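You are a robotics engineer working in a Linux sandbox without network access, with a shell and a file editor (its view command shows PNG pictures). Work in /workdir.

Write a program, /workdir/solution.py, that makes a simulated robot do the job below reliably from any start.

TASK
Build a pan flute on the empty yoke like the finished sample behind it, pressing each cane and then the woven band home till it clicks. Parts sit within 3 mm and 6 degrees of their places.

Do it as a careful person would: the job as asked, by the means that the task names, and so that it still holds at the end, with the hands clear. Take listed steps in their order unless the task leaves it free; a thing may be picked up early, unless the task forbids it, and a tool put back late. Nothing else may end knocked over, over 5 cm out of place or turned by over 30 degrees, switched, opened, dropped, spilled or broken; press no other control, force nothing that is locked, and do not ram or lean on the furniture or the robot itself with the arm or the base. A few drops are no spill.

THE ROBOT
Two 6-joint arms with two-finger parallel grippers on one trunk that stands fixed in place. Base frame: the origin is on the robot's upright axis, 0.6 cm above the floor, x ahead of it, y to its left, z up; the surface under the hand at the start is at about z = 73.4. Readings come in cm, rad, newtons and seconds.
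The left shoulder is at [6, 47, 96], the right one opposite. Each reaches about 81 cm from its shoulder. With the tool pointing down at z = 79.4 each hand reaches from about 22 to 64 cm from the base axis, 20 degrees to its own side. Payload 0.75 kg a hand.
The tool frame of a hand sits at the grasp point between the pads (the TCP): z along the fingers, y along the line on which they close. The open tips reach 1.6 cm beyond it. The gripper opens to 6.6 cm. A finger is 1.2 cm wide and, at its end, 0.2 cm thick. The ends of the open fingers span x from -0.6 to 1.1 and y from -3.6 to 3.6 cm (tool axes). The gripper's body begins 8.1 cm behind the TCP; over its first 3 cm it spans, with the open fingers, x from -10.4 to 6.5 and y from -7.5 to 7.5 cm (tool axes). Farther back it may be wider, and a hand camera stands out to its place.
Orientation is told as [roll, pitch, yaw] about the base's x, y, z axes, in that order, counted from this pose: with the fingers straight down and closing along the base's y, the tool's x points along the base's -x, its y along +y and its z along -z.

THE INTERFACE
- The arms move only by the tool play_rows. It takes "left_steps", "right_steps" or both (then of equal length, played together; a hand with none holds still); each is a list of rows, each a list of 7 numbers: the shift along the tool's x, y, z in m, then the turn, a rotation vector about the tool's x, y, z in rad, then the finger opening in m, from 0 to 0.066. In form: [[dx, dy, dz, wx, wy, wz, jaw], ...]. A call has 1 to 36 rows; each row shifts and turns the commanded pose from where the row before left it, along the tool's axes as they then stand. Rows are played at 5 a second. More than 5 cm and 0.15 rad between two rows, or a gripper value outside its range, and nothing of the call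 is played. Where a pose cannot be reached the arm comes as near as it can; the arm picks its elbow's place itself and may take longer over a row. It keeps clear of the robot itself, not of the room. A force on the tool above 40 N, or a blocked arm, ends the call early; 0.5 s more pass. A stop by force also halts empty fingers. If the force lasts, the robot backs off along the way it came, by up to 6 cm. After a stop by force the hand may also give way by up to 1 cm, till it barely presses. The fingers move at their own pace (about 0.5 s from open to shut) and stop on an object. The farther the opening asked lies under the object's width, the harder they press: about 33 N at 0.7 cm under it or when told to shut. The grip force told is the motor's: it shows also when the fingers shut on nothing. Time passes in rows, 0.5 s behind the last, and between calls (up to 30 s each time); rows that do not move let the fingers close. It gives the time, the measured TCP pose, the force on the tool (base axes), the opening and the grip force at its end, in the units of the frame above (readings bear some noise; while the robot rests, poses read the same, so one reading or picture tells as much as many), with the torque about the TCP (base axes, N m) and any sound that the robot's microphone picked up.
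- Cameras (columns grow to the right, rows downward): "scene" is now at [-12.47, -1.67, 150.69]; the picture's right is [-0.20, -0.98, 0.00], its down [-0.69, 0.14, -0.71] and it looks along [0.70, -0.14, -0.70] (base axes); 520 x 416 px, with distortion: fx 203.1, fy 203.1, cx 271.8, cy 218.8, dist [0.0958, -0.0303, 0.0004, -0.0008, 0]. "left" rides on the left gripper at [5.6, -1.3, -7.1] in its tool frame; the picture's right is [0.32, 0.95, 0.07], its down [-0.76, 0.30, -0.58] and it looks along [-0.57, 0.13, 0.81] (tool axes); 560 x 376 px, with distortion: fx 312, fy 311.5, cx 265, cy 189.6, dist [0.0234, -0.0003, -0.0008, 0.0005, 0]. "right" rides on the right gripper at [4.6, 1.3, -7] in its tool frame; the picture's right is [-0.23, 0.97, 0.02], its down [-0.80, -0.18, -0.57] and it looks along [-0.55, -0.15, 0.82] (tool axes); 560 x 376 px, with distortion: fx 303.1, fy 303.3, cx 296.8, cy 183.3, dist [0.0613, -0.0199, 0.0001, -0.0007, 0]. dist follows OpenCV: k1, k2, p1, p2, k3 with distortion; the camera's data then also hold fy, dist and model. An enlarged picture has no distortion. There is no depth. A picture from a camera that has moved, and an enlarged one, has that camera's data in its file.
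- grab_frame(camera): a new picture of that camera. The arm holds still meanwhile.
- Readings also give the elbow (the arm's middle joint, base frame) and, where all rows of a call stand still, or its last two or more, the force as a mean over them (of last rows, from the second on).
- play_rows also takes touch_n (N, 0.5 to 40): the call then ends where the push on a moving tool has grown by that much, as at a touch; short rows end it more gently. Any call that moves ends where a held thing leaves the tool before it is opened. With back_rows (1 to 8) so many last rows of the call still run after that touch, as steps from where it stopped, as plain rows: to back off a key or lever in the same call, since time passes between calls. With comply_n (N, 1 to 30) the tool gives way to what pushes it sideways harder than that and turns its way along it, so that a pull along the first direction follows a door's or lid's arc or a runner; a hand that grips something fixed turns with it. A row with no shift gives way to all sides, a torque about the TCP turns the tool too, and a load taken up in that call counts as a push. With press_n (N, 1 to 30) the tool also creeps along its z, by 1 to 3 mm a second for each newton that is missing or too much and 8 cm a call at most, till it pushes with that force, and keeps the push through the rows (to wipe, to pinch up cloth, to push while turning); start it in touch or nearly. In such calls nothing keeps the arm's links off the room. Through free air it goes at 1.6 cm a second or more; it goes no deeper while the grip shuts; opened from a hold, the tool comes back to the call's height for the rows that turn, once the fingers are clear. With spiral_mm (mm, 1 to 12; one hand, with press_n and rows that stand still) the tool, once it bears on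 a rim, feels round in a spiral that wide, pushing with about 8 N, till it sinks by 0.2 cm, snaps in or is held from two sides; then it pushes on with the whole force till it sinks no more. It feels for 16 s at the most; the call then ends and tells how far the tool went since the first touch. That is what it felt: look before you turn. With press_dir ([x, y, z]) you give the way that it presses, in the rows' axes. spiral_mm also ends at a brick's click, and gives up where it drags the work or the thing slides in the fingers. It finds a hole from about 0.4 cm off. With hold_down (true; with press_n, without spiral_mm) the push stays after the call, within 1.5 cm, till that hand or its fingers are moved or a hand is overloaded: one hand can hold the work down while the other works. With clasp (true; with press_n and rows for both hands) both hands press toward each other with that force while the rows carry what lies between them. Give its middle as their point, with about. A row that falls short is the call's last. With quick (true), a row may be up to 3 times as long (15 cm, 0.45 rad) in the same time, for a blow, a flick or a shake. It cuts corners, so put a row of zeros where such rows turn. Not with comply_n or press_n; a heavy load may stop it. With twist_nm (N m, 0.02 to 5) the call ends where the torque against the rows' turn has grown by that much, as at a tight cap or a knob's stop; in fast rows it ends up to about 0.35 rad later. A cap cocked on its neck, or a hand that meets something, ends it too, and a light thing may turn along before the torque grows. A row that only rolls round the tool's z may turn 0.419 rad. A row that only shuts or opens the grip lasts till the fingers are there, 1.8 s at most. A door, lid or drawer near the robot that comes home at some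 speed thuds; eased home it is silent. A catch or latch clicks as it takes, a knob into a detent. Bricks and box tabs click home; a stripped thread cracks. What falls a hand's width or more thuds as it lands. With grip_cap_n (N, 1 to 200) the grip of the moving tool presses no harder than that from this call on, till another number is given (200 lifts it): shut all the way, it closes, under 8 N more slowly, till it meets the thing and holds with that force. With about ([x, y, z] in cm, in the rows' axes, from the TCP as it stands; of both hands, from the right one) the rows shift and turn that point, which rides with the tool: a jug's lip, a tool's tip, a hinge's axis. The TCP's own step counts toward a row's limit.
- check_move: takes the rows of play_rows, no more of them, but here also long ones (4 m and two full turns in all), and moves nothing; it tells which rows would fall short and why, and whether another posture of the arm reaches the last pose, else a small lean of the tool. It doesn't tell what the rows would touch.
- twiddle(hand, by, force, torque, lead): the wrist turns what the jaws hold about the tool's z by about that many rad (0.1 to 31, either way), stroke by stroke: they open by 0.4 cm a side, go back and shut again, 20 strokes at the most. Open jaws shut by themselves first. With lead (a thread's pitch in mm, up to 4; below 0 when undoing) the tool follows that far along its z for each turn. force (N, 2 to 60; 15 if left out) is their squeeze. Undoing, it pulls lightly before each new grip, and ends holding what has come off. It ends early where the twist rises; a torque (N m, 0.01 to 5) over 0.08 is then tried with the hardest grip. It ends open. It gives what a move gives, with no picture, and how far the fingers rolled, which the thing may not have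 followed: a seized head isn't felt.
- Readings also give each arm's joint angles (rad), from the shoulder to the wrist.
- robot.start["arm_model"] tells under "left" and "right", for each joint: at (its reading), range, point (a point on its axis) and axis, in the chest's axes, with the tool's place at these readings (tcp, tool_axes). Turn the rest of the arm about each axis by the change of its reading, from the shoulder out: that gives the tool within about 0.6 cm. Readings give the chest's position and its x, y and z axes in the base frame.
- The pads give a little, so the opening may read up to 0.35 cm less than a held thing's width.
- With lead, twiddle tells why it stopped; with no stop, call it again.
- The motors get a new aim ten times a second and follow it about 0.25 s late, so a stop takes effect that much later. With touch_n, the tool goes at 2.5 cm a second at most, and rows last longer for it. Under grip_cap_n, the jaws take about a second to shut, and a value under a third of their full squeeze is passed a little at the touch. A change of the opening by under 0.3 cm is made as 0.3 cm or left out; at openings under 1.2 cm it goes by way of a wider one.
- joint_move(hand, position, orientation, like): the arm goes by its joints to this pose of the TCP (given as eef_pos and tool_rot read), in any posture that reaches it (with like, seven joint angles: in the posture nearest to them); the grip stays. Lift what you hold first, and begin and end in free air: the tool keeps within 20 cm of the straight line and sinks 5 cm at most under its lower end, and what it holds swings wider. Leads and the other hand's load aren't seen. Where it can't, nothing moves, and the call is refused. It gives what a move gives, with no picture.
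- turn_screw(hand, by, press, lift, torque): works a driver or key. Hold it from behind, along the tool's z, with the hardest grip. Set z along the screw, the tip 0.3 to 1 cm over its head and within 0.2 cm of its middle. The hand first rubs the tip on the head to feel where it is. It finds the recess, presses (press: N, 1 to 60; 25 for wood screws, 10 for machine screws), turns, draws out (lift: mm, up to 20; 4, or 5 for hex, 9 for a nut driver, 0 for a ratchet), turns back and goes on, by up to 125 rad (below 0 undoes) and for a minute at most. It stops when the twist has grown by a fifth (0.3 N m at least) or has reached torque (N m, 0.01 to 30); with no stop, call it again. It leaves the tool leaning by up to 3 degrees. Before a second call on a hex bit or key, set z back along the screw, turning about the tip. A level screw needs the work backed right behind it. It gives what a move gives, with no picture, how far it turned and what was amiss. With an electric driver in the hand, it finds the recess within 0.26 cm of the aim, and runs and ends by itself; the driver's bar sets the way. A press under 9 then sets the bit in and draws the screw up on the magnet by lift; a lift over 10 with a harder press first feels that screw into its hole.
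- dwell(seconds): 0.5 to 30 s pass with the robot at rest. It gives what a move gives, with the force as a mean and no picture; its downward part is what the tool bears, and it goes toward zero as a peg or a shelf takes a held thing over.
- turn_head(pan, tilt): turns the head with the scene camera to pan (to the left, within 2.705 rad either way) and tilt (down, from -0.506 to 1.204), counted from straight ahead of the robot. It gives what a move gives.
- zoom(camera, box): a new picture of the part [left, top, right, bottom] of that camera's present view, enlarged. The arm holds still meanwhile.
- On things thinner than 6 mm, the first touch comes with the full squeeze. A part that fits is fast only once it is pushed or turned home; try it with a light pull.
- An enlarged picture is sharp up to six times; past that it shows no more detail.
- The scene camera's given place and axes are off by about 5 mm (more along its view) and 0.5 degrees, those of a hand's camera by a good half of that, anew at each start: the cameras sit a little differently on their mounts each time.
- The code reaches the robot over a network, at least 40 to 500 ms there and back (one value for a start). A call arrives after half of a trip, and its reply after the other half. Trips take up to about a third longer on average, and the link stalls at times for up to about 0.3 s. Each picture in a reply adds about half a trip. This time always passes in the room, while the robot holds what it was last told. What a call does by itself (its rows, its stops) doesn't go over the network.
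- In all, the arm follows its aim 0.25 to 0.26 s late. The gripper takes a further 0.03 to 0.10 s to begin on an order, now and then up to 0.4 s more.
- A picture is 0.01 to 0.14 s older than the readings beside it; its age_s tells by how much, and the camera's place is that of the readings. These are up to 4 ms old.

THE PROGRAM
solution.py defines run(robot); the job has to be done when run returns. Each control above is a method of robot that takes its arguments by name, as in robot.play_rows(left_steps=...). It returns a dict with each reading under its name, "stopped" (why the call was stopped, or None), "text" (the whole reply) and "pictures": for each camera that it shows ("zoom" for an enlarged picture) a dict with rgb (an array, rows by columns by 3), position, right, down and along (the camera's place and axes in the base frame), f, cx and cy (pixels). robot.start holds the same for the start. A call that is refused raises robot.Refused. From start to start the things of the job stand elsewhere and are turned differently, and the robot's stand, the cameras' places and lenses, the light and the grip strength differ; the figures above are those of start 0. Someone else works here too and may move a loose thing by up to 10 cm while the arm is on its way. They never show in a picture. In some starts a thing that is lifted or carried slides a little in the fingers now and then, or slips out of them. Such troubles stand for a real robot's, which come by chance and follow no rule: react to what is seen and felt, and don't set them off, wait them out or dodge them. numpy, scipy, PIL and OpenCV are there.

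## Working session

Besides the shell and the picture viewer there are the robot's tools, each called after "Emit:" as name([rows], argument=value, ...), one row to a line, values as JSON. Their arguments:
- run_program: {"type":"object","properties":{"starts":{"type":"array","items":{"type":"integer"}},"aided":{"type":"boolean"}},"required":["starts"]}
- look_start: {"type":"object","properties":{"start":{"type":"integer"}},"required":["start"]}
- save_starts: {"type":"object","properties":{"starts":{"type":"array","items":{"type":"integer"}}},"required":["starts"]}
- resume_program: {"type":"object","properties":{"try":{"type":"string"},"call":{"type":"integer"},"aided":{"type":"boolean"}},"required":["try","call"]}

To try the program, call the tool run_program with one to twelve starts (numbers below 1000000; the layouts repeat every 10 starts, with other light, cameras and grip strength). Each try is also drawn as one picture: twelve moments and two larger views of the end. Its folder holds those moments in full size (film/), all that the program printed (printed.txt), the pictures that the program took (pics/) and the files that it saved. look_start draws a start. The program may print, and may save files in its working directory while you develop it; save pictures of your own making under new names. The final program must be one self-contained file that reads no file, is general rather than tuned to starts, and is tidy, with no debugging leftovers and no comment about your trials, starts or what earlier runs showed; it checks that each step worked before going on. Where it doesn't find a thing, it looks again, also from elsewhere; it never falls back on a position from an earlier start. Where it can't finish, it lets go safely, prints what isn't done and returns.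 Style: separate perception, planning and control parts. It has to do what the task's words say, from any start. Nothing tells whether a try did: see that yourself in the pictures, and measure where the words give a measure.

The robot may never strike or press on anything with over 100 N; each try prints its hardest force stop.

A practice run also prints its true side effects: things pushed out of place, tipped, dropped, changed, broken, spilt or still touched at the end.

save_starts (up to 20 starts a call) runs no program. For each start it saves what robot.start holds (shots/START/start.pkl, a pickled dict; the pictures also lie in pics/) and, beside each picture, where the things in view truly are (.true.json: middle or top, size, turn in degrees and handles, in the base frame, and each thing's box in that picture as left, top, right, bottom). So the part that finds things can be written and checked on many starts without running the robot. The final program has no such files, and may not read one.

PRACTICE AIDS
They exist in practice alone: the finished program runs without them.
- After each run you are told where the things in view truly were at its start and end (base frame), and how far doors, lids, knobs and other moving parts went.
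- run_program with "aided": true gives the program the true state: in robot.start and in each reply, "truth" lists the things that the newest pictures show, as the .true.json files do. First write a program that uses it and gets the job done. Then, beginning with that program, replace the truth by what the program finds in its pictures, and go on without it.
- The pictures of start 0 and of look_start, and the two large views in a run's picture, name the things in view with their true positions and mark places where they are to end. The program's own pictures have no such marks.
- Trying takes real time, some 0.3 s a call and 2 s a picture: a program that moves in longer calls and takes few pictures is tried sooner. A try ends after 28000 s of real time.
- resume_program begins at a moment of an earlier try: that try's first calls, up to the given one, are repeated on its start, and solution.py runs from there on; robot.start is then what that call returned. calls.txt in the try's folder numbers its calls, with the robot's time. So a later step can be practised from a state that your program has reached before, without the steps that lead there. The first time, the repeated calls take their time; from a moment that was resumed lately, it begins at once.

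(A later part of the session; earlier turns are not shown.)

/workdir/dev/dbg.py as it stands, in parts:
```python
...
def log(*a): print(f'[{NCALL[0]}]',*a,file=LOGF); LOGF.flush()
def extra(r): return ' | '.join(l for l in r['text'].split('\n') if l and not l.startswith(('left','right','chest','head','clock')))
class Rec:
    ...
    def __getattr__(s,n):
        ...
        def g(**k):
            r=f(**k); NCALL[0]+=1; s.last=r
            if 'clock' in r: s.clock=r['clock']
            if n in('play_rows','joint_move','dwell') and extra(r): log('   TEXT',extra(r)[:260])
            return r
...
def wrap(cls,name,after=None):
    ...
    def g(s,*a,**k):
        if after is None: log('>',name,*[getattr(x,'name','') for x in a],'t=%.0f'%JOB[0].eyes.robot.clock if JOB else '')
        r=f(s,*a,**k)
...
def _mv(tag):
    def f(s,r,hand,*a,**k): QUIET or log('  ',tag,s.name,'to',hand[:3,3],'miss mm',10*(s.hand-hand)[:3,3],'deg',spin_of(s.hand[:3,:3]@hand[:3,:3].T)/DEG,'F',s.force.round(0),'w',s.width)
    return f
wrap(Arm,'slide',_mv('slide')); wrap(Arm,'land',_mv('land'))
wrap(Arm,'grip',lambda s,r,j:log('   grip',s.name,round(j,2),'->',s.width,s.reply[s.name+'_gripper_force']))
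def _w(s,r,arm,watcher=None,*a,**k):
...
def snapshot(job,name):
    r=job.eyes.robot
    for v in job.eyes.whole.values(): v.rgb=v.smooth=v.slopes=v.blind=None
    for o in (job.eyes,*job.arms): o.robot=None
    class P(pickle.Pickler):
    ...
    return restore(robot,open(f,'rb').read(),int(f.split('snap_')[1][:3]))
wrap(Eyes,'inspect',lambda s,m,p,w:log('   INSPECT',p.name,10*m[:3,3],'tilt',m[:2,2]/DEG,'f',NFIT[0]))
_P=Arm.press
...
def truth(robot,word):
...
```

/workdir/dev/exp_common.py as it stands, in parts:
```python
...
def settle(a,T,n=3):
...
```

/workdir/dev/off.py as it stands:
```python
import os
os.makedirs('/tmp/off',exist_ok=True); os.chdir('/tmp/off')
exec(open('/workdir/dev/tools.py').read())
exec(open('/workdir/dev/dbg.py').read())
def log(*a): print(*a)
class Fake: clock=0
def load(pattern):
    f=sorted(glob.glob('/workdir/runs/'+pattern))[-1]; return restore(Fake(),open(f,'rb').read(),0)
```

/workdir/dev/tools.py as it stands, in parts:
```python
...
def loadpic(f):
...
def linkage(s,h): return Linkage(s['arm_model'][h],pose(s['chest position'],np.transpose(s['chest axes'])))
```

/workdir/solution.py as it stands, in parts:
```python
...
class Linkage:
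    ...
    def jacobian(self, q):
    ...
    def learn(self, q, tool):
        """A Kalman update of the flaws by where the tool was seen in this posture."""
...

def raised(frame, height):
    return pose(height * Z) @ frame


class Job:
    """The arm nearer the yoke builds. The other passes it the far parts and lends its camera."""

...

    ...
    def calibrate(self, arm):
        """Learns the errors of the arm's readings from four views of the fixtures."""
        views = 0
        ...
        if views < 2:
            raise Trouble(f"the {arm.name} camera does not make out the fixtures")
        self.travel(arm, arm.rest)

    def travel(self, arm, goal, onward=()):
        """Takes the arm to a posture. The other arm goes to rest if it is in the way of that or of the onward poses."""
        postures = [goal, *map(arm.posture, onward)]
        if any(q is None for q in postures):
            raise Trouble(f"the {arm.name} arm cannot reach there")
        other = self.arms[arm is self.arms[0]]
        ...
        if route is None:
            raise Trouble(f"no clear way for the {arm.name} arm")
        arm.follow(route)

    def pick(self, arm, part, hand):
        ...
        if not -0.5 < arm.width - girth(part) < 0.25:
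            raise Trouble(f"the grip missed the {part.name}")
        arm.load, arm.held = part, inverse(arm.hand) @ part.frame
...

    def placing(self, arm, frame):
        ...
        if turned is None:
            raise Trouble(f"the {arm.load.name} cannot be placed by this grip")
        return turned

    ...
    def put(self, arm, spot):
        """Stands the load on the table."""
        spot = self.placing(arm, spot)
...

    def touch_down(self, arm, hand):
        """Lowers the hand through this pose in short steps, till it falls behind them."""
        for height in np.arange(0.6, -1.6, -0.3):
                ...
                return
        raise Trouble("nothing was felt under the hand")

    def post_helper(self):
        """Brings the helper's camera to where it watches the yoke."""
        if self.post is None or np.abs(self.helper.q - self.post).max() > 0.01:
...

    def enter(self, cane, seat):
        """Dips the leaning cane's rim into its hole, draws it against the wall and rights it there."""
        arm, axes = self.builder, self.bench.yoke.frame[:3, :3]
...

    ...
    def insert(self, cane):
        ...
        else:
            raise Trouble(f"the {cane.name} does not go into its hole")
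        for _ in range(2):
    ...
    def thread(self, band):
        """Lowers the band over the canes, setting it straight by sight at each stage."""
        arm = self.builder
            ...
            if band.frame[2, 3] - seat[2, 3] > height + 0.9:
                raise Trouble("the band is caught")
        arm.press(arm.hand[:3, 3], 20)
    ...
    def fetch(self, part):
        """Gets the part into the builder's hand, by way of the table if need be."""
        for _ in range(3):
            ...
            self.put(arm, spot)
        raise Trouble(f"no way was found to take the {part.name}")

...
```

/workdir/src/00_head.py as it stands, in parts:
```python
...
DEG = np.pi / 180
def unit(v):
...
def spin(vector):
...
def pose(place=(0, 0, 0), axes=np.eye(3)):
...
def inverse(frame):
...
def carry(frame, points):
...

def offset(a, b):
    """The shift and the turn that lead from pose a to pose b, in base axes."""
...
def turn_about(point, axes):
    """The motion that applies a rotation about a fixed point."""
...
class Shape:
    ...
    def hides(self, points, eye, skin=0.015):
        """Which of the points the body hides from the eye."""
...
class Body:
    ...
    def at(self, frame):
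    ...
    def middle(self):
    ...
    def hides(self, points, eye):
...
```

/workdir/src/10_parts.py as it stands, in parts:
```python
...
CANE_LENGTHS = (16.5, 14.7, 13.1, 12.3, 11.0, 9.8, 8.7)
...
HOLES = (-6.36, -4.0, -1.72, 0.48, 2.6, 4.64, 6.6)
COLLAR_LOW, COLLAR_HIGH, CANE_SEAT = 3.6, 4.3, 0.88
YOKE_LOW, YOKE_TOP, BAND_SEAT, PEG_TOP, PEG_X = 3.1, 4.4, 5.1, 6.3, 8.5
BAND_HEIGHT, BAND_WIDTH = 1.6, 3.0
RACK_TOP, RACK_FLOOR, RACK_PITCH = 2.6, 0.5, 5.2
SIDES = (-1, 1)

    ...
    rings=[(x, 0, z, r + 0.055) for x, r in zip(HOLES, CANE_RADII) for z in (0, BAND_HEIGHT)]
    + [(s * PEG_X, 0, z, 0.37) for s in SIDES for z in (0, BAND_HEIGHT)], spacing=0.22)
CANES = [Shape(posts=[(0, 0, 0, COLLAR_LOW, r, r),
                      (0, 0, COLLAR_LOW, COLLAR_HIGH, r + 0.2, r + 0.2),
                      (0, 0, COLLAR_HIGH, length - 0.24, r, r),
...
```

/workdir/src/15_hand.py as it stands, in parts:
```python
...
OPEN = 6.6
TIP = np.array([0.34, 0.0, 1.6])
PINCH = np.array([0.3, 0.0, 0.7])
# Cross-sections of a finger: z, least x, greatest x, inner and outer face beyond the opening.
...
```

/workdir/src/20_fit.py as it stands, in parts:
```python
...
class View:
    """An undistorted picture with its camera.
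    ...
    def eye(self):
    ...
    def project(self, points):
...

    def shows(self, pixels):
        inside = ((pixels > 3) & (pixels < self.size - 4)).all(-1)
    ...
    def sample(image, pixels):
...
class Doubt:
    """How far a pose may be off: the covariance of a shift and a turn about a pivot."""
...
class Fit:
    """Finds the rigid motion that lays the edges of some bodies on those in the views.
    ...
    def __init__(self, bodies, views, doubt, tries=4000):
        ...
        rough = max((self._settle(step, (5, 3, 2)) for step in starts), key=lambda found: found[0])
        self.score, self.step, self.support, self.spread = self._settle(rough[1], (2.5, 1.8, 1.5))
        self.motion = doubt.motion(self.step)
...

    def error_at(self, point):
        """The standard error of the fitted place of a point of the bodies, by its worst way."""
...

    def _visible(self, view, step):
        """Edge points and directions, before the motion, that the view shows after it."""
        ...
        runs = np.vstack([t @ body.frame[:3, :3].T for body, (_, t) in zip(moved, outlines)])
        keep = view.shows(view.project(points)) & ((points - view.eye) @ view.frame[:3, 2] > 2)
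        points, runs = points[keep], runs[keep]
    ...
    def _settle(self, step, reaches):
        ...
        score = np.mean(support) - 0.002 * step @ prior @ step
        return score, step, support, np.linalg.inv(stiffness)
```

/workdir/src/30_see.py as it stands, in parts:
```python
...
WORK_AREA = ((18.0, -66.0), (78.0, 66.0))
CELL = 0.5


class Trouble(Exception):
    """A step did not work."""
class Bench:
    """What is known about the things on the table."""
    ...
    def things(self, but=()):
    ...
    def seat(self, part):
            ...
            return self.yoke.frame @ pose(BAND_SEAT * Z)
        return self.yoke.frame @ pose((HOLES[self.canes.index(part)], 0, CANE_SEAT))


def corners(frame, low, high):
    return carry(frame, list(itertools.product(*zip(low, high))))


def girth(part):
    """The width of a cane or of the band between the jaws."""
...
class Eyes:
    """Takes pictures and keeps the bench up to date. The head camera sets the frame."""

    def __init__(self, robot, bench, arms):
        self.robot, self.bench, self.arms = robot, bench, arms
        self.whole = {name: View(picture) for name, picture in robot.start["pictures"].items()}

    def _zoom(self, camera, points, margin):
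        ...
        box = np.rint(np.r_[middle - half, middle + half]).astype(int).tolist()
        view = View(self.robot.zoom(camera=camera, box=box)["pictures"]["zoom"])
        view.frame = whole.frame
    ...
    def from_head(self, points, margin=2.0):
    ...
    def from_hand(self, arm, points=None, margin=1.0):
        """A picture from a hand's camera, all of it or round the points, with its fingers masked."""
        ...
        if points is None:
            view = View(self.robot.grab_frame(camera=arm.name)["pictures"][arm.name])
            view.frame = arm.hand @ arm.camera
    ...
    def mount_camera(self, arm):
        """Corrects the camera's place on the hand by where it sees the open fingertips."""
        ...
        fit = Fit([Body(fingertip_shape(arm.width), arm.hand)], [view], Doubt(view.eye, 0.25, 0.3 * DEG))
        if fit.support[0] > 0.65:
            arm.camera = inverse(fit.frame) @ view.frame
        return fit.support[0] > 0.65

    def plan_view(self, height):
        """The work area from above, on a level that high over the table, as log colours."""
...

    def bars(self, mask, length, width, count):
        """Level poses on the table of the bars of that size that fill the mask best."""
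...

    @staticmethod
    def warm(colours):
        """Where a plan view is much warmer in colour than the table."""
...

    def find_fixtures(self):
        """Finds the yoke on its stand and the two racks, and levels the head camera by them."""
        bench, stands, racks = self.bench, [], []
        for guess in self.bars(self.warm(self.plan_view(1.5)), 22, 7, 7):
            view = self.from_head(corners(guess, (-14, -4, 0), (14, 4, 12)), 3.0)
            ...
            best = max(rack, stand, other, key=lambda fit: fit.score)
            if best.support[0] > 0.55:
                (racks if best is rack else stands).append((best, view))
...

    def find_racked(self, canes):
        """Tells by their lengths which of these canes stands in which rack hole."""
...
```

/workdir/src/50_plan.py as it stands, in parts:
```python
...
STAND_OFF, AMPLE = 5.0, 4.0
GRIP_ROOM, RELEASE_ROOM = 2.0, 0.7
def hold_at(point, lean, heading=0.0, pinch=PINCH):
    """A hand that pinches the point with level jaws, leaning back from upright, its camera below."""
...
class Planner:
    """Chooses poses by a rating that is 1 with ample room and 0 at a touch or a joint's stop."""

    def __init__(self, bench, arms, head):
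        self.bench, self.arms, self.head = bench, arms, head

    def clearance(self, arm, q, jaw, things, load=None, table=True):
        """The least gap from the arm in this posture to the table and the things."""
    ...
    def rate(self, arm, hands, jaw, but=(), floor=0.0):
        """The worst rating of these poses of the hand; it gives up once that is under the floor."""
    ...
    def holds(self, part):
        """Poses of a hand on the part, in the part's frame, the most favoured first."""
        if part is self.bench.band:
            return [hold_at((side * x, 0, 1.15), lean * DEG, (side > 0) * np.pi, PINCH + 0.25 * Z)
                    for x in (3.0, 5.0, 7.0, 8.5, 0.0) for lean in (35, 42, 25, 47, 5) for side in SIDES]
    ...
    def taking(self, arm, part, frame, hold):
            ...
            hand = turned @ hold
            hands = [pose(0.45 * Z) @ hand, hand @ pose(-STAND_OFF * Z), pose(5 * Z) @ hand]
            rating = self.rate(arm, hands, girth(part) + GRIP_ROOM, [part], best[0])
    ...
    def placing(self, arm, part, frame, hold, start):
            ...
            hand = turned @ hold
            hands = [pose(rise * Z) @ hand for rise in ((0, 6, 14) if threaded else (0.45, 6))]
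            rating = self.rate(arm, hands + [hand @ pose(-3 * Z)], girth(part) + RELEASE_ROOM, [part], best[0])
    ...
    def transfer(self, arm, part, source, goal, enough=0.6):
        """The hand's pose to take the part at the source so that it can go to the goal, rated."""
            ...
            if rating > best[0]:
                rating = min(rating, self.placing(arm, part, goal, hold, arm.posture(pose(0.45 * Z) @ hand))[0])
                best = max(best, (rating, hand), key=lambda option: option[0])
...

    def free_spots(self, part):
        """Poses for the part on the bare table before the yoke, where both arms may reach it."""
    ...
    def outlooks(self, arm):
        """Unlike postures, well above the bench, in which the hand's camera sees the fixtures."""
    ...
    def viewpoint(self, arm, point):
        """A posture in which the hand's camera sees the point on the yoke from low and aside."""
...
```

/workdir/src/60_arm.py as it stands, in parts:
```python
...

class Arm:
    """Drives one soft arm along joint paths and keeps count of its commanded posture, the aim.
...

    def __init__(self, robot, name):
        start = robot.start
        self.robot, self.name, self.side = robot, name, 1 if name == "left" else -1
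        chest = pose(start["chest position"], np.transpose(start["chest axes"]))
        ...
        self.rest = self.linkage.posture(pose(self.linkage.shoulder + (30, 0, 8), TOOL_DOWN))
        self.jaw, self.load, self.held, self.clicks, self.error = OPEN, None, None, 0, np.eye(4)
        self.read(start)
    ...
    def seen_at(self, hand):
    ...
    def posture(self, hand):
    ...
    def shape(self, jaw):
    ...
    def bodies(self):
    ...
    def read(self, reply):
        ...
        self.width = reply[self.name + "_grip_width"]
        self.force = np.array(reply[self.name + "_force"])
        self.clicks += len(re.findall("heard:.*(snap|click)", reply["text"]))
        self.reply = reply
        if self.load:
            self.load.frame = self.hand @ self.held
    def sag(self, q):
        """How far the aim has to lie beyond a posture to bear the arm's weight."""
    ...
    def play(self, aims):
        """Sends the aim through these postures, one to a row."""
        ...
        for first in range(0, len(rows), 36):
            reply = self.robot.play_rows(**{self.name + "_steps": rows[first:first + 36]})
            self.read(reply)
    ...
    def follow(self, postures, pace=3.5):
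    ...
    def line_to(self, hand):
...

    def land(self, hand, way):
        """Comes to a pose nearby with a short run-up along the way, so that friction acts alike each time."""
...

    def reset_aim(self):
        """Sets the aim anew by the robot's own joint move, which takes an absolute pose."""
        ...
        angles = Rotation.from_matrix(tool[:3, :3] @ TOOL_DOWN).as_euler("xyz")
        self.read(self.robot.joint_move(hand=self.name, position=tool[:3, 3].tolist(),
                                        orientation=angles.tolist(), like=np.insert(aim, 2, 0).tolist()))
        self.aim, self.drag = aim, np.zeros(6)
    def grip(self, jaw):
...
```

```bash
cd /workdir && python3 - <<'E'
def sub(f,a,b,n=1):
    s=open(f).read(); assert s.count(a)>=1,(f,a); open(f,'w').write(s.replace(a,b) if n==0 else s.replace(a,b,n))
def cut(f,a,b,new=''):
    s=open(f).read(); i=s.index(a); j=s.index(b,i) if b else len(s); open(f,'w').write(s[:i]+new+s[j:])
S='src/30_see.py'; P='src/50_plan.py'; A='src/60_arm.py'
sub('src/10_parts.py',"""for z in (0, BAND_HEIGHT)], spacing=0.22)""","""for z in (0, BAND_HEIGHT)],
    lines=[[(end * 9.4, s * BAND_WIDTH / 2, z) for end in SIDES] for s in SIDES for z in BAND_STRIPES],
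    spacing=0.22)""")
sub('src/10_parts.py',"BAND_HEIGHT, BAND_WIDTH = 1.6, 3.0","BAND_HEIGHT, BAND_WIDTH, BAND_STRIPES = 1.6, 3.0, (0.2, 0.36, 1.24, 1.4)")
sub('src/15_hand.py',"TIP = np.array([0.34, 0.0, 1.6])\nPINCH = np.array([0.3, 0.0, 0.7])",
 "PINCH = np.array([0.3, 0.0, 0.8])  # where a part is held\nTIP = np.array([0.82, 0.0, 1.6])  # the lowest corner of the fingers when the hand leans")
sub(P,"PINCH + 0.25 * Z","PINCH + 0.15 * Z")
cut('src/20_fit.py',"    def error_at","    def _visible")
sub('src/20_fit.py',"self.score, self.step, self.support, self.spread =","self.score, self.step, self.support =")
sub('src/20_fit.py',"return score, step, support, np.linalg.inv(stiffness)","return score, step, support")
sub('src/20_fit.py','''    def _visible(self, view, step):''','''    def holds(self, share, count=40):
        """Whether that many edge points show, and that share of them was found."""
        return sum(self.counts) >= count and np.dot(self.support, self.counts) > share * sum(self.counts)

    def _visible(self, view, step):''')
sub('src/20_fit.py','''    def shows(self, pixels):''','''    def faces(self, points):
        return self.shows(self.project(points)) & ((points - self.eye) @ self.frame[:3, 2] > 2)

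    def shows(self, pixels):''')
sub('src/20_fit.py',"keep = view.shows(view.project(points)) & ((points - view.eye) @ view.frame[:3, 2] > 2)","keep = view.faces(points)")

# ---- eyes
sub(S,'self.robot.zoom(camera=camera, box=box)','self.link.call("zoom", camera=camera, box=box)')
sub(S,'self.robot.grab_frame(camera=arm.name)','self.link.call("grab_frame", camera=arm.name)')
sub(S,'''    def __init__(self, robot, bench, arms):
        self.robot, self.bench, self.arms = robot, bench, arms
        self.whole = {name: View(picture) for name, picture in robot.start["pictures"].items()}
''','''    def __init__(self, link, bench, arms):
        self.link, self.bench, self.arms = link, bench, arms
        self.whole = {name: View(picture) for name, picture in link.start["pictures"].items()}
        self.wood = None  # how much warmer in colour wood is than the table

    def turn_head(self, pan, tilt):
        self.link.call("turn_head", pan=pan, tilt=tilt)
        self.whole["scene"] = View(self.link.call("grab_frame", camera="scene")["pictures"]["scene"])
''')
sub(S,'''        if fit.support[0] > 0.65:
            arm.camera = inverse(fit.frame) @ view.frame
        return fit.support[0] > 0.65
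''','''        if fit.holds(0.65):
            arm.camera = inverse(fit.frame) @ view.frame
''')
sub(S,'''        return self.yoke.frame @ pose((HOLES[self.canes.index(part)], 0, CANE_SEAT))
''','''        return self.yoke.frame @ pose((HOLES[self.canes.index(part)], 0, CANE_SEAT))

    def engaged(self, part):
        """Whether a part is so far on its way onto the yoke that it can only slide home."""
        place = inverse(self.seat(part)) @ part.frame
        return np.hypot(*place[:2, 3]) < 0.8 and place[2, 3] < 3.0 and place[2, 2] > np.cos(12 * DEG)
''')
cut(S,"    def plan_view","    def bars",'''    def plan_view(self, height, look):
        """The work area from above, on a level that high over the table, in log colours less the table's.

        What the known things hide is left blank.
        """
        (x0, y0), (x1, y1) = WORK_AREA
        grid = np.stack(np.meshgrid(np.arange(x0, x1, CELL), np.arange(y0, y1, CELL),
                                    [self.bench.table + height], indexing="ij"), -1)[:, :, 0]
        view, points = look(grid[::10, ::10].reshape(-1, 3)), grid.reshape(-1, 3)
        beneath = view.eye + (points - view.eye) * (view.eye[2] - self.bench.table) / (view.eye[2] - points[0, 2])
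        hidden = np.any([~view.faces(points)] + [body.hides(beneath, view.eye) for body in view.screens], axis=0)
        bare = cv2.dilate(np.uint8(hidden).reshape(grid.shape[:2]), np.ones((3, 3), np.uint8)) == 0
        colours = np.log(np.maximum(view.sample(view.smooth, view.project(grid)), 0) + 10)
        return (colours - np.median(colours[bare], axis=0)) * bare[..., None]

''')
cut(S,"    @staticmethod\n    def warm","    def find_fixtures")
sub(S,'''        for guess in self.bars(self.warm(self.plan_view(1.5)), 22, 7, 7):''','''        warmth = self.plan_view(1.5, self.from_head) @ WARMTH
        self.wood = np.percentile(warmth, 98.5)
        for guess in self.bars(warmth > 0.5 * self.wood, 22, 7, 7):''')
sub(S,"CELL = 0.5\n","CELL = 0.5\nWARMTH, REDNESS = np.array([1, 0, -1]), np.array([1, -1.5, 0.5])\n")
sub(S,"if best.support[0] > 0.55:","if best.holds(0.55):")
cut(S,"    def find_racked",None,'''    def find_racked(self):
        """Tells by their lengths which cane stands in which rack hole."""
        canes, fits = self.bench.canes, []
        for rack in self.bench.racks:
            view = self.from_head(corners(rack.frame, (-10, -2, 0), (10, 2, 17.5)))
            for along in np.arange(-3, 4) * RACK_PITCH / 2:
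                foot = carry(rack.frame, (along, 0, RACK_FLOOR))
                doubt = Doubt(foot, (0.1, 0.1, 0.03), (0.6 * DEG, 0.6 * DEG, 0))
                fits.append([Fit([cane.at(pose(foot))], [view], doubt, tries=0) for cane in canes])
        merits = np.array([[(fit.support[0] - 0.45) * fit.counts[0] for fit in row] for row in fits])
        for hole, k in zip(*linear_sum_assignment(-np.maximum(merits, 0))):
            canes[k].frame = fits[hole][k].frame if fits[hole][k].holds(0.5) else None

    def find_again(self, part, look):
        """Whether a part is found close to where it was."""
        doubt = Doubt(part.frame[:3, 3], 0.15, 2 * DEG)
        fit = Fit([part], [look(part.corners, 2.0)], doubt)
        part.frame = fit.frame if fit.holds(0.58) else None
        return part.frame is not None

    def find_on_yoke(self, part, look):
        """Whether a part is found at its seat or stuck above it."""
        guess = raised(self.bench.seat(part), 0.5)
        view = look(part.at(guess).corners, 3.0)
        fit = Fit([part.at(guess)], [view], Doubt(guess[:3, 3], (0.05, 0.05, 1.0), DEG))
        part.frame = fit.frame if fit.holds(0.62) else None
        return part.frame is not None

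    def _resting(self, part, bar, eye):
        """Poses in which a part would look like this bar on the table, each with its doubt."""
        for turn in (0, np.pi):
            level = bar @ pose(axes=spin(turn * Z))
            if part is self.bench.band:
                yield level, Doubt(bar[:3, 3], (0.7, 0.7, 0.08), (0.2 * DEG, 0.2 * DEG, 3 * DEG))
            else:
                lying = level @ pose((-part.shape.high[2] / 2, 0, girth(part) / 2 + 0.15), spin(90 * DEG * Y))
                yield lying, Doubt(bar[:3, 3], (1.2, 0.5, 0.08), (0, 1.5 * DEG, 4 * DEG), bar[:3, :3])
        if part is not self.bench.band:
            foot = bar[:3, 3] + (eye - bar[:3, 3]) * (1, 1, 0) * (part.shape.high[2] / 2 - 1) / (eye[2] - bar[2, 3])
            yield pose(foot), Doubt(foot, (1.2, 1.2, 0.05), (0.3 * DEG, 0.3 * DEG, 0))

    def find_on_table(self, part, look):
        """Whether a part is found anywhere on the bare table."""
        if part is self.bench.band:
            redness = self.plan_view(BAND_HEIGHT, look) @ REDNESS
            mask = redness > 0.5 * np.percentile(redness, 99.8)
        else:
            mask = self.plan_view(1.0, look) @ WARMTH > 0.6 * self.wood
        for bar in self.bars(mask, np.max(part.shape.high - part.shape.low), girth(part), 4):
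            view = look(corners(bar, (-10, -2, 0), (10, 2, 2)), 3.0)
            fit = max((Fit([part.at(guess)], [view], doubt) for guess, doubt in self._resting(part, bar, view.eye)),
                      key=lambda fit: fit.score)
            if fit.holds(0.6):
                part.frame = fit.frame
                return True
        return False

    def find_hand(self, arm, tries=3000, but=()):
        """Corrects where the hand is by how its camera sees the bench. Gives the view, and if that worked."""
        view = self.from_hand(arm)
        fit = Fit(self.bench.things(but), [view], arm.linkage.doubt(arm.q), tries)
        if fit.holds(0.52, 100):
            arm.seen_at(inverse(fit.motion) @ arm.hand)
            view.frame = arm.hand @ arm.camera
        return view, fit.holds(0.52, 100)

    def sight(self, arm, part):
        """Finds a part from the hand that is about to take or press it."""
        view, found = self.find_hand(arm, but=[part])
        fit = Fit([part], [view], Doubt(part.middle, 0.2 if found else 0.4, DEG))
        if not fit.holds(0.5):
            raise Trouble(f"the {part.name} is not where it was")
        part.frame = fit.frame

    def yoke_views(self, watcher, points):
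        """Pictures round the points from the head and from a hand, both set right by the stand."""
        views = [self.from_head(points, 2.0), self.from_hand(watcher, points, 1.2)]
        for view in views:
            fit = Fit([self.bench.yoke, self.bench.stand], [view], Doubt(self.bench.yoke.middle, 0.1, 0.2 * DEG), 0)
            view.frame = inverse(fit.motion) @ view.frame
        watcher.seen_at(views[1].frame @ inverse(watcher.camera))
        return views

    def watch(self, arm, watcher=None):
        """Finds how the load sits in the hand, from the head and, at the yoke, from the other hand too."""
        part = arm.load
        if watcher:
            views = self.yoke_views(watcher, np.vstack([part.corners, part.at(self.bench.seat(part)).corners]))
        else:
            views = [self.from_head(part.corners)]
        fits = []
        for scale, tries in ((1, 3000), (3, 20000), (8, 40000)):
            slide = scale * np.array([(0.3, 0.05, 0.3), (0.4 * DEG, 2.5 * DEG, 0.4 * DEG)])
            doubt = Doubt(carry(arm.hand, PINCH), *slide, arm.hand[:3, :3]) + arm.linkage.doubt(arm.q)
            fits.append(Fit([part], views, doubt, tries))
            if fits[-1].holds(0.62):
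                break
        fit = max(fits, key=lambda fit: fit.score)
        if not fit.holds(0.5):
            raise Trouble(f"the {part.name} is not seen in the hand")
        part.frame, arm.held = fit.frame, inverse(arm.hand) @ fit.frame

    def inspect(self, part, watcher):
        """Finds a part that was left on the yoke, and tells whether it sits in its place."""
        seat = part.frame = self.bench.seat(part)
        views = self.yoke_views(watcher, part.corners)
        fit = max((Fit([part], views, Doubt(seat[:3, 3], (0.07, 0.07, rise), DEG)) for rise in (0.15, 1.5)),
                  key=lambda fit: fit.score)
        if not fit.holds(0.5):
            raise Trouble(f"the {part.name} is not seen on the yoke")
        part.frame = fit.frame
        return np.linalg.norm(fit.step[:3]) < SEAT_GAP and np.linalg.norm(fit.step[3:]) < SEAT_TILT


''')
sub('src/10_parts.py',"SIDES = (-1, 1)","SEAT_GAP, SEAT_TILT = 0.3, 6 * DEG\nSIDES = (-1, 1)")
sub('src/00_head.py',"def offset(a, b):",'''def raised(frame, height):
    return pose(height * Z) @ frame


def offset(a, b):''')

# ---- planner
sub(P,'''    def __init__(self, bench, arms, head):
        self.bench, self.arms, self.head = bench, arms, head''','''    def __init__(self, bench, arms, head):
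        self.bench, self.arms, self.head = bench, arms, head''')
sub(P,"hands = [pose(0.45 * Z) @ hand, hand @ pose(-STAND_OFF * Z), pose(5 * Z) @ hand]","hands = [raised(hand, 0.45), hand @ pose(-STAND_OFF * Z), raised(hand, 5)]")
sub(P,"[pose(rise * Z) @ hand for","[raised(hand, rise) for")
sub(P,"arm.posture(pose(0.45 * Z) @ hand)","arm.posture(raised(hand, 0.45))")
sub(P,"    def free_spots(self, part):",'''    def pressing(self, arm, part, point):
        """The best pose of the shut hand to push down on this point of the part, with its rating."""
        best = 0.0, None
        for lean, heading in itertools.product((45, 60, 30, 70), range(0, 360, 10)):
            hand = hold_at(point, lean * DEG, heading * DEG, TIP)
            hands = [raised(hand, rise) for rise in (0.9, 3.0)]
            rating = self.rate(arm, hands, 0.0, floor=best[0])
            if rating > best[0]:
                rating *= 1 - 0.03 * np.abs(arm.posture(hands[0]) - arm.q).max()
                best = max(best, (rating, hand), key=lambda option: option[0])
        return best

    def free_spots(self, part):''')

# ---- arm
sub(A,"class Arm:",'''class Link:
    """Passes calls on to the robot. clicks: the parts heard to snap home, less those heard to pop off."""

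    def __init__(self, robot):
        self.robot, self.start, self.clicks = robot, robot.start, 0

    def call(self, control, **arguments):
        try:
            reply = getattr(self.robot, control)(**arguments)
        except self.robot.Refused as refusal:
            raise Trouble(f"{control} was refused: {refusal}") from refusal
        for sounds in re.findall("heard:(.*)", reply["text"]):
            self.clicks += sounds.count("snap") + sounds.count("click") - sounds.count("pop")
        return reply


class Arm:''')
sub(A,'''    def __init__(self, robot, name):
        start = robot.start
        self.robot, self.name, self.side = robot, name,''','''    def __init__(self, link, name):
        start = link.start
        self.link, self.name, self.side = link, name,''')
sub(A,"self.jaw, self.load, self.held, self.clicks, self.error = OPEN, None, None, 0, np.eye(4)","self.jaw, self.load, self.held, self.error = OPEN, None, None, np.eye(4)")
cut(A,"        self.force = np","        if self.load:")
sub(A,'self.robot.play_rows(**{','self.link.call("play_rows", **{')
sub(A,'''        self.read(self.robot.joint_move(hand=self.name, position=tool[:3, 3].tolist(),
                                        orientation''','''        self.read(self.link.call("joint_move", hand=self.name, position=tool[:3, 3].tolist(),
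                                 orientation''')
cut(A,"    def land(","    def reset_aim",'''    def settle(self, hand, within=0.17):
        """Slides to the pose, and again while it is missed."""
        for _ in range(4):
            self.slide(hand)
            if np.linalg.norm((hand - self.hand)[:3, 3]) < within:
                break

    def urge(self, hand, push, sways):
        """Bears upward from this pose with that force, and outward with each of the sways in turn."""
        q = self.line_to(hand)[-1]
        out = unit((hand[:3, 3] - self.linkage.shoulder) * (1, 1, 0))
        yields = self.linkage.jacobian(q)[:3] / self.STIFFNESS
        self.play([q + self.sag(q) + (push * Z + sway * out) @ yields for sway in sways])

    def relax(self):
        self.drag = np.zeros(6)
        self.play(np.linspace(self.aim, self.q + self.sag(self.q), 3)[1:])

    def lift(self, height):
        """Lifts the load straight up. One that sits tight is drawn out by a steady pull."""
        start, risen, pull = self.hand, 0.0, 0
        for _ in range(40):
            if pull:
                self.urge(raised(start, risen), pull, np.zeros(10))
            else:
                self.slide(raised(start, height if risen else 1.4))
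            gain, risen = self.hand[2, 3] - start[2, 3] - risen, self.hand[2, 3] - start[2, 3]
            if risen > height - 0.7:
                break
            if gain < (0.12 if pull else 0.7):
                pull = np.clip(pull + 4, 18, 34)
        if pull:
            self.relax()
        if risen <= height - 0.7:
            raise Trouble(f"the {self.load.name} is stuck")

    def press(self, clicks, travel, most):
        """Pushes straight down, ever harder and at last rocking, till that many clicks are counted."""
        start, sunk, push = self.hand, 0.0, 9
        while self.link.clicks < clicks and sunk < travel and push <= most:
            self.urge(raised(start, -sunk), -push, (0, 0, 0) if push < 17 else (0, 7, 7, -7, -7, 0))
            gain, sunk = start[2, 3] - self.hand[2, 3] - sunk, start[2, 3] - self.hand[2, 3]
            push += 4 * (gain < 0.3)
        self.relax()

''')
E
cat > src/70_job.py <<'E'
# ======================================================================================
# Control: the job
# ======================================================================================

class Job:
    """The arm nearer the yoke builds. The other passes it the far parts and lends its camera."""

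    def __init__(self, robot):
        self.link, self.bench = Link(robot), Bench()
        self.arms = [Arm(self.link, name) for name in ("left", "right")]
        self.eyes = Eyes(self.link, self.bench, self.arms)
        self.planner = Planner(self.bench, self.arms, self.eyes.whole["scene"].eye)
        self.builder = self.helper = self.post = None

    def survey(self):
        for arm in self.arms:
            arm.follow([arm.q - (0, 0.1, 0, 0, 0, 0), arm.rest])
            arm.reset_aim()
            self.eyes.mount_camera(arm)
        self.eyes.find_fixtures()
        self.eyes.find_racked()
        self.eyes.find_on_table(self.bench.band, self.eyes.from_head)
        for arm in self.arms:
            self.calibrate(arm)
        self.builder, self.helper = sorted(
            self.arms, key=lambda arm: np.linalg.norm(arm.linkage.shoulder - self.bench.yoke.middle))

    def calibrate(self, arm):
        """Learns the errors of the arm's readings from four views of the fixtures."""
        views = 0
        for q in self.planner.outlooks(arm):
            self.travel(arm, q)
            if self.eyes.find_hand(arm, tries=25000 // (1 + views))[1]:
                arm.linkage.learn(arm.q, arm.hand)
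                arm.error, views = np.eye(4), views + 1
            if views == 4:
                break
        if views < 2:
            raise Trouble(f"the {arm.name} camera does not make out the fixtures")
        self.travel(arm, arm.rest)

    def travel(self, arm, goal, onward=()):
        """Takes the arm to a posture. The other arm goes to rest if it is in the way of that or of the onward poses."""
        postures = [goal, *map(arm.posture, onward)]
        if any(q is None for q in postures):
            raise Trouble(f"the {arm.name} arm cannot reach there")
        other = self.arms[arm is self.arms[0]]
        room = min(self.planner.clearance(arm, q, arm.width, other.bodies(), arm.load, table=False) for q in postures)
        route = self.planner.route(arm, goal) if room > 2.5 else None
        if route is None and np.abs(other.q - other.rest).max() > 0.1:
            self.travel(other, other.rest)
            route = self.planner.route(arm, goal)
        if route is None:
            raise Trouble(f"no clear way for the {arm.name} arm")
        arm.follow(route)

    def pick(self, arm, part, hand):
        hold = inverse(part.frame) @ hand
        arm.jaw, arm.error = girth(part) + GRIP_ROOM, np.eye(4)
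        self.travel(arm, arm.posture(hand @ pose(-STAND_OFF * Z)), [hand, raised(hand, 4.5)])
        self.eyes.sight(arm, part)
        arm.settle(part.frame @ hold)
        arm.grip(0.0)
        if not -0.8 < arm.width - girth(part) < 0.25:
            raise Trouble(f"the grip missed the {part.name}")
        arm.load, arm.held = part, inverse(arm.hand) @ part.frame
        arm.lift(4.5)
        arm.error = np.eye(4)

    def placing(self, arm, frame):
        turned = self.planner.placing(arm, arm.load, frame, inverse(arm.held), arm.q)[1]
        if turned is None:
            raise Trouble(f"the {arm.load.name} cannot be placed by this grip")
        return turned

    def release(self, arm):
        part, arm.load = arm.load, None
        arm.grip(girth(part) + RELEASE_ROOM)
        arm.slide(arm.hand @ pose(-4 * Z))

    def put(self, arm, spot):
        """Stands the load on the table."""
        spot = self.placing(arm, spot)
        self.travel(arm, arm.posture(raised(spot, 2.5) @ inverse(arm.held)))
        self.eyes.watch(arm)
        self.touch_down(arm, spot @ inverse(arm.held))
        self.release(arm)

    def touch_down(self, arm, hand):
        """Lowers the hand through this pose in short steps, till it falls behind them."""
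        for height in np.arange(0.6, -1.6, -0.3):
            arm.slide(raised(hand, height))
            if height < 0.5 and arm.hand[2, 3] - hand[2, 3] - height > 0.22:
                return
        raise Trouble("nothing was felt under the hand")

    def post_helper(self):
        """Brings the helper's camera to where it watches the yoke."""
        if self.post is None or np.abs(self.helper.q - self.post).max() > 0.01:
            self.helper.jaw, self.helper.error = OPEN, np.eye(4)
            self.travel(self.helper, self.planner.viewpoint(self.helper, self.bench.yoke.middle + 6 * Z))
            self.eyes.find_hand(self.helper, but=[self.builder.load])
            self.post = self.helper.q

    def enter(self, cane, seat):
        """Dips the leaning cane's rim into its hole, draws it against the wall and rights it there."""
        arm, axes = self.builder, self.bench.yoke.frame[:3, :3]
        mouth, low = raised(seat, YOKE_TOP - CANE_SEAT), axes @ unit(np.array([-0.5 * arm.side, -1, 0]))

        def leaning(lean, shift, height):
            tilt = turn_about(mouth[:3, 3], spin(np.cross(Z, low) * lean * DEG))
            return pose(shift * low + height * Z) @ tilt @ mouth

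        for height in (1.3, 0.9, 0.5):
            arm.slide(leaning(9, -0.15, height) @ inverse(arm.held), height)
            self.eyes.watch(arm, self.helper)
            if np.linalg.norm((cane.frame - leaning(9, -0.15, 0))[:2, 3]) < 0.22:
                break
        for _ in range(3):
            arm.slide(leaning(9, -0.15, -0.2) @ inverse(arm.held), 0.4)
            if cane.frame[2, 3] - mouth[2, 3] < 0.15:
                break
        path = [arm.line_to(leaning(*stage) @ inverse(arm.held))[-1]
                for stage in ((9, 0.3, -0.3), (4, 0.2, -0.6), (0, 0, -0.9))]
        arm.follow(path[:1], 0.2)
        arm.follow(path[1:], 0.8)
        self.eyes.watch(arm, self.helper)
        return (inverse(mouth) @ cane.frame)[2, 3] < -0.3

    def insert(self, cane):
        arm = self.builder
        seat, back = self.placing(arm, self.bench.seat(cane)), -arm.side * self.bench.yoke.frame[:3, 0]
        above = pose(1.2 * back + (COLLAR_LOW + 3.2) * Z) @ seat
        self.travel(arm, arm.posture(above @ inverse(arm.held)))
        self.post_helper()
        for _ in range(4):
            self.eyes.watch(arm, self.helper)
            if self.enter(cane, seat):
                break
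            arm.relax()
            arm.slide(above @ inverse(arm.held))
        else:
            raise Trouble(f"the {cane.name} does not go into its hole")
        arm.slide(raised(seat, 0.2) @ inverse(arm.held), 0.5)

    def thread(self, band):
        """Lowers the band over the canes, setting it straight by sight at each stage."""
        arm = self.builder
        seat, top = self.placing(arm, self.bench.seat(band)), CANE_SEAT + CANE_LENGTHS[0] - BAND_SEAT
        self.travel(arm, arm.posture(raised(seat, top + 2.5) @ inverse(arm.held)))
        self.post_helper()
        self.eyes.watch(arm, self.helper)
        for height in (1.2, 0.9, 0.6, 0.4):
            arm.slide(raised(seat, top + height) @ inverse(arm.held), 0.5)
            self.eyes.watch(arm, self.helper)
            if np.linalg.norm(carry(band.frame - seat, HOLES[0] * X)[:2]) < 0.15:
                break
        for height in (top - 1.2, top - 2.8, top - 4.9, top - 7.2, 2.0, 0.2):
            arm.slide(raised(seat, height) @ inverse(arm.held), 0.3)
            self.eyes.watch(arm, self.helper)
            if band.frame[2, 3] - seat[2, 3] > height + 0.9:
                raise Trouble("the band is caught")

    def fetch(self, part):
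        """Gets the part into the builder's hand, by way of the table if need be."""
        for _ in range(3):
            rating, hand = self.planner.transfer(self.builder, part, part.frame, self.bench.seat(part))
            better, relay = self.planner.relay(self.builder, part) if rating < 0.35 else (0, None)
            if hand is not None and better < rating + 0.1:
                return self.pick(self.builder, part, hand)
            if relay is None:
                break
            arm, hand, spot = relay
            self.pick(arm, part, hand)
            self.put(arm, spot)
        raise Trouble(f"no way was found to take the {part.name}")

    def push_home(self, part, spot, clicks):
        """Presses on a spot on top of a part with shut fingers."""
        for arm in (self.builder, self.helper):
            hand = self.planner.pressing(arm, part, carry(part.frame, spot))[1]
            if hand is not None:
                break
        else:
            return
        hold = inverse(part.frame) @ hand
        arm.jaw = 0.0
        self.travel(arm, arm.posture(raised(hand, 2.5)), [hand])
        self.eyes.sight(arm, part)
        arm.settle(raised(part.frame @ hold, 0.5))
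        arm.slide(raised(part.frame @ hold, -0.1), 0.4)
        arm.press(clicks, part.frame[2, 3] - self.bench.seat(part)[2, 3] + 0.9, 37)
        arm.slide(raised(hand, 2.5))

    def mount(self, part):
        clicks = len(self.bench.seated) + 1
        if not self.bench.engaged(part):
            self.fetch(part)
            (self.thread if part is self.bench.band else self.insert)(part)
            if part.frame[2, 3] - self.bench.seat(part)[2, 3] < 0.7:
                self.builder.press(clicks, 1.0, 21)
            else:
                self.builder.relax()
            self.release(self.builder)
        self.secure(part, clicks)
        self.bench.seated.append(part)

    def secure(self, part, clicks):
        """Presses on the part, and then on those before it, till no click is missing, and looks at it."""
        for suspect in [part, part] + self.bench.seated[::-1]:
            ends = (PEG_X + 0.6, -PEG_X - 0.6) if suspect is self.bench.band else (0,)
            for x in ends:
                if self.link.clicks < clicks:
                    self.post_helper()
                    self.eyes.inspect(suspect, self.helper)
                    self.push_home(suspect, (x, 0, suspect.shape.high[2]), clicks)
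        self.post_helper()
        if not self.eyes.inspect(part, self.helper):
            raise Trouble(f"the {part.name} is not home")


E
python3 - <<'E'
s=open('/workdir/dev/dbg.py').read()
s=s.replace("job.eyes.robot","job.link.robot").replace("JOB[0].eyes.robot","JOB[0].link.robot").replace("for o in (job.eyes,*job.arms): o.robot=","job.link.start=None; job.link.robot=")
s=s.replace("s.force.round(0)","np.round(s.link.robot.moved[s.name+'_force'])").replace("s.reply[","s.link.robot.moved[").replace("; wrap(Arm,'land',_mv('land'))","; wrap(Arm,'urge',lambda s,r,h,p,w:_mv(f'urge {p}')(s,r,h))")
s=s.replace("            if 'clock' in r:","            if 'left_force' in r: s.moved=r\n            if 'clock' in r:")
s=s.replace("if n in('play_rows','joint_move','dwell') and extra(r)","if (n in('play_rows','joint_move','dwell') or 'heard' in r['text']) and extra(r)")
s=s.replace("wrap(Eyes,'inspect',lambda s,m,p,w:log('   INSPECT',p.name,10*m[:3,3],'tilt',m[:2,2]/DEG,'f',NFIT[0]))","wrap(Eyes,'inspect',lambda s,r,p,w:log('   INSPECT',p.name,r,10*(m:=inverse(s.bench.seat(p))@p.frame)[:3,3],'tilt',m[:2,2]/DEG,'f',NFIT[0],'clicks',s.link.clicks,truth(s.link.robot,p.name.split()[0].replace('band','woven'))))")
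s=s.replace("'to',hand[:3,3],","")
open('/workdir/dev/dbg.py','w').write(s)
E
cat src/*.py dev/dbg.py dev/t_all.py > solution.py; python3 -m pyflakes solution.py 2>&1 | head; cat > /tmp/a.py <<'E'
exec(open('/workdir/dev/off.py').read())
class R:
    Refused=KeyError; start=pickle.load(open('/workdir/shots/2/start.pkl','rb'))
    fs=iter(sorted(glob.glob('/workdir/runs/015_start2/pics/*zoom.png')))
    def zoom(s,**k): return {'text':'','pictures':{'zoom':loadpic(next(s.fs))}}
job=Job(Rec(R()))
for a in job.arms: a.q=a.rest
job.eyes.find_fixtures(); job.eyes.find_racked(); print(job.eyes.find_on_table(job.bench.band,job.eyes.from_head),job.eyes.wood)
print([b.middle.round(1) for b in job.bench.things()])
b=job.bench
for c in b.canes+[b.band]: c.frame=b.seat(c)
for a in job.arms:
  for p,x in ((b.canes[0],0),(b.canes[6],0),(b.band,9.1),(b.band,-9.1)): print(a.name,p.name,x,job.planner.pressing(a,p,carry(p.frame,(x,0,p.shape.high[2])))[0])
E
python3 /tmp/a.py
```

```text
python3.13: No module named pyflakes
True 0.9536517024040219
[array([ 54. , -16.7,  75. ]), array([ 54. , -16.7,  77.7]), array([ 56. , -43.7,  74.2]), array([54. , 10.3, 74.3]), array([54.2,  7.7, 81.7]), array([ 56. , -43.7,  80.8]), array([53.8, 18.1, 80. ]), array([54.4,  2.5, 79.6]), array([ 55.8, -38.5,  79. ]), array([ 56.2, -48.9,  78.3]), array([54. , 12.9, 77.8]), array([ 35.2, -26.7,  73.7])]
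left red cane 0 0.6031012563539578
left purple cane 0 0.0
left band 9.1 0.0
left band -9.1 0.5074475742497822
right red cane 0 0.689064344920467
right purple cane 0 0.7383016631205115
right band 9.1 0.9067869911033797
right band -9.1 0.8109654729143091
```

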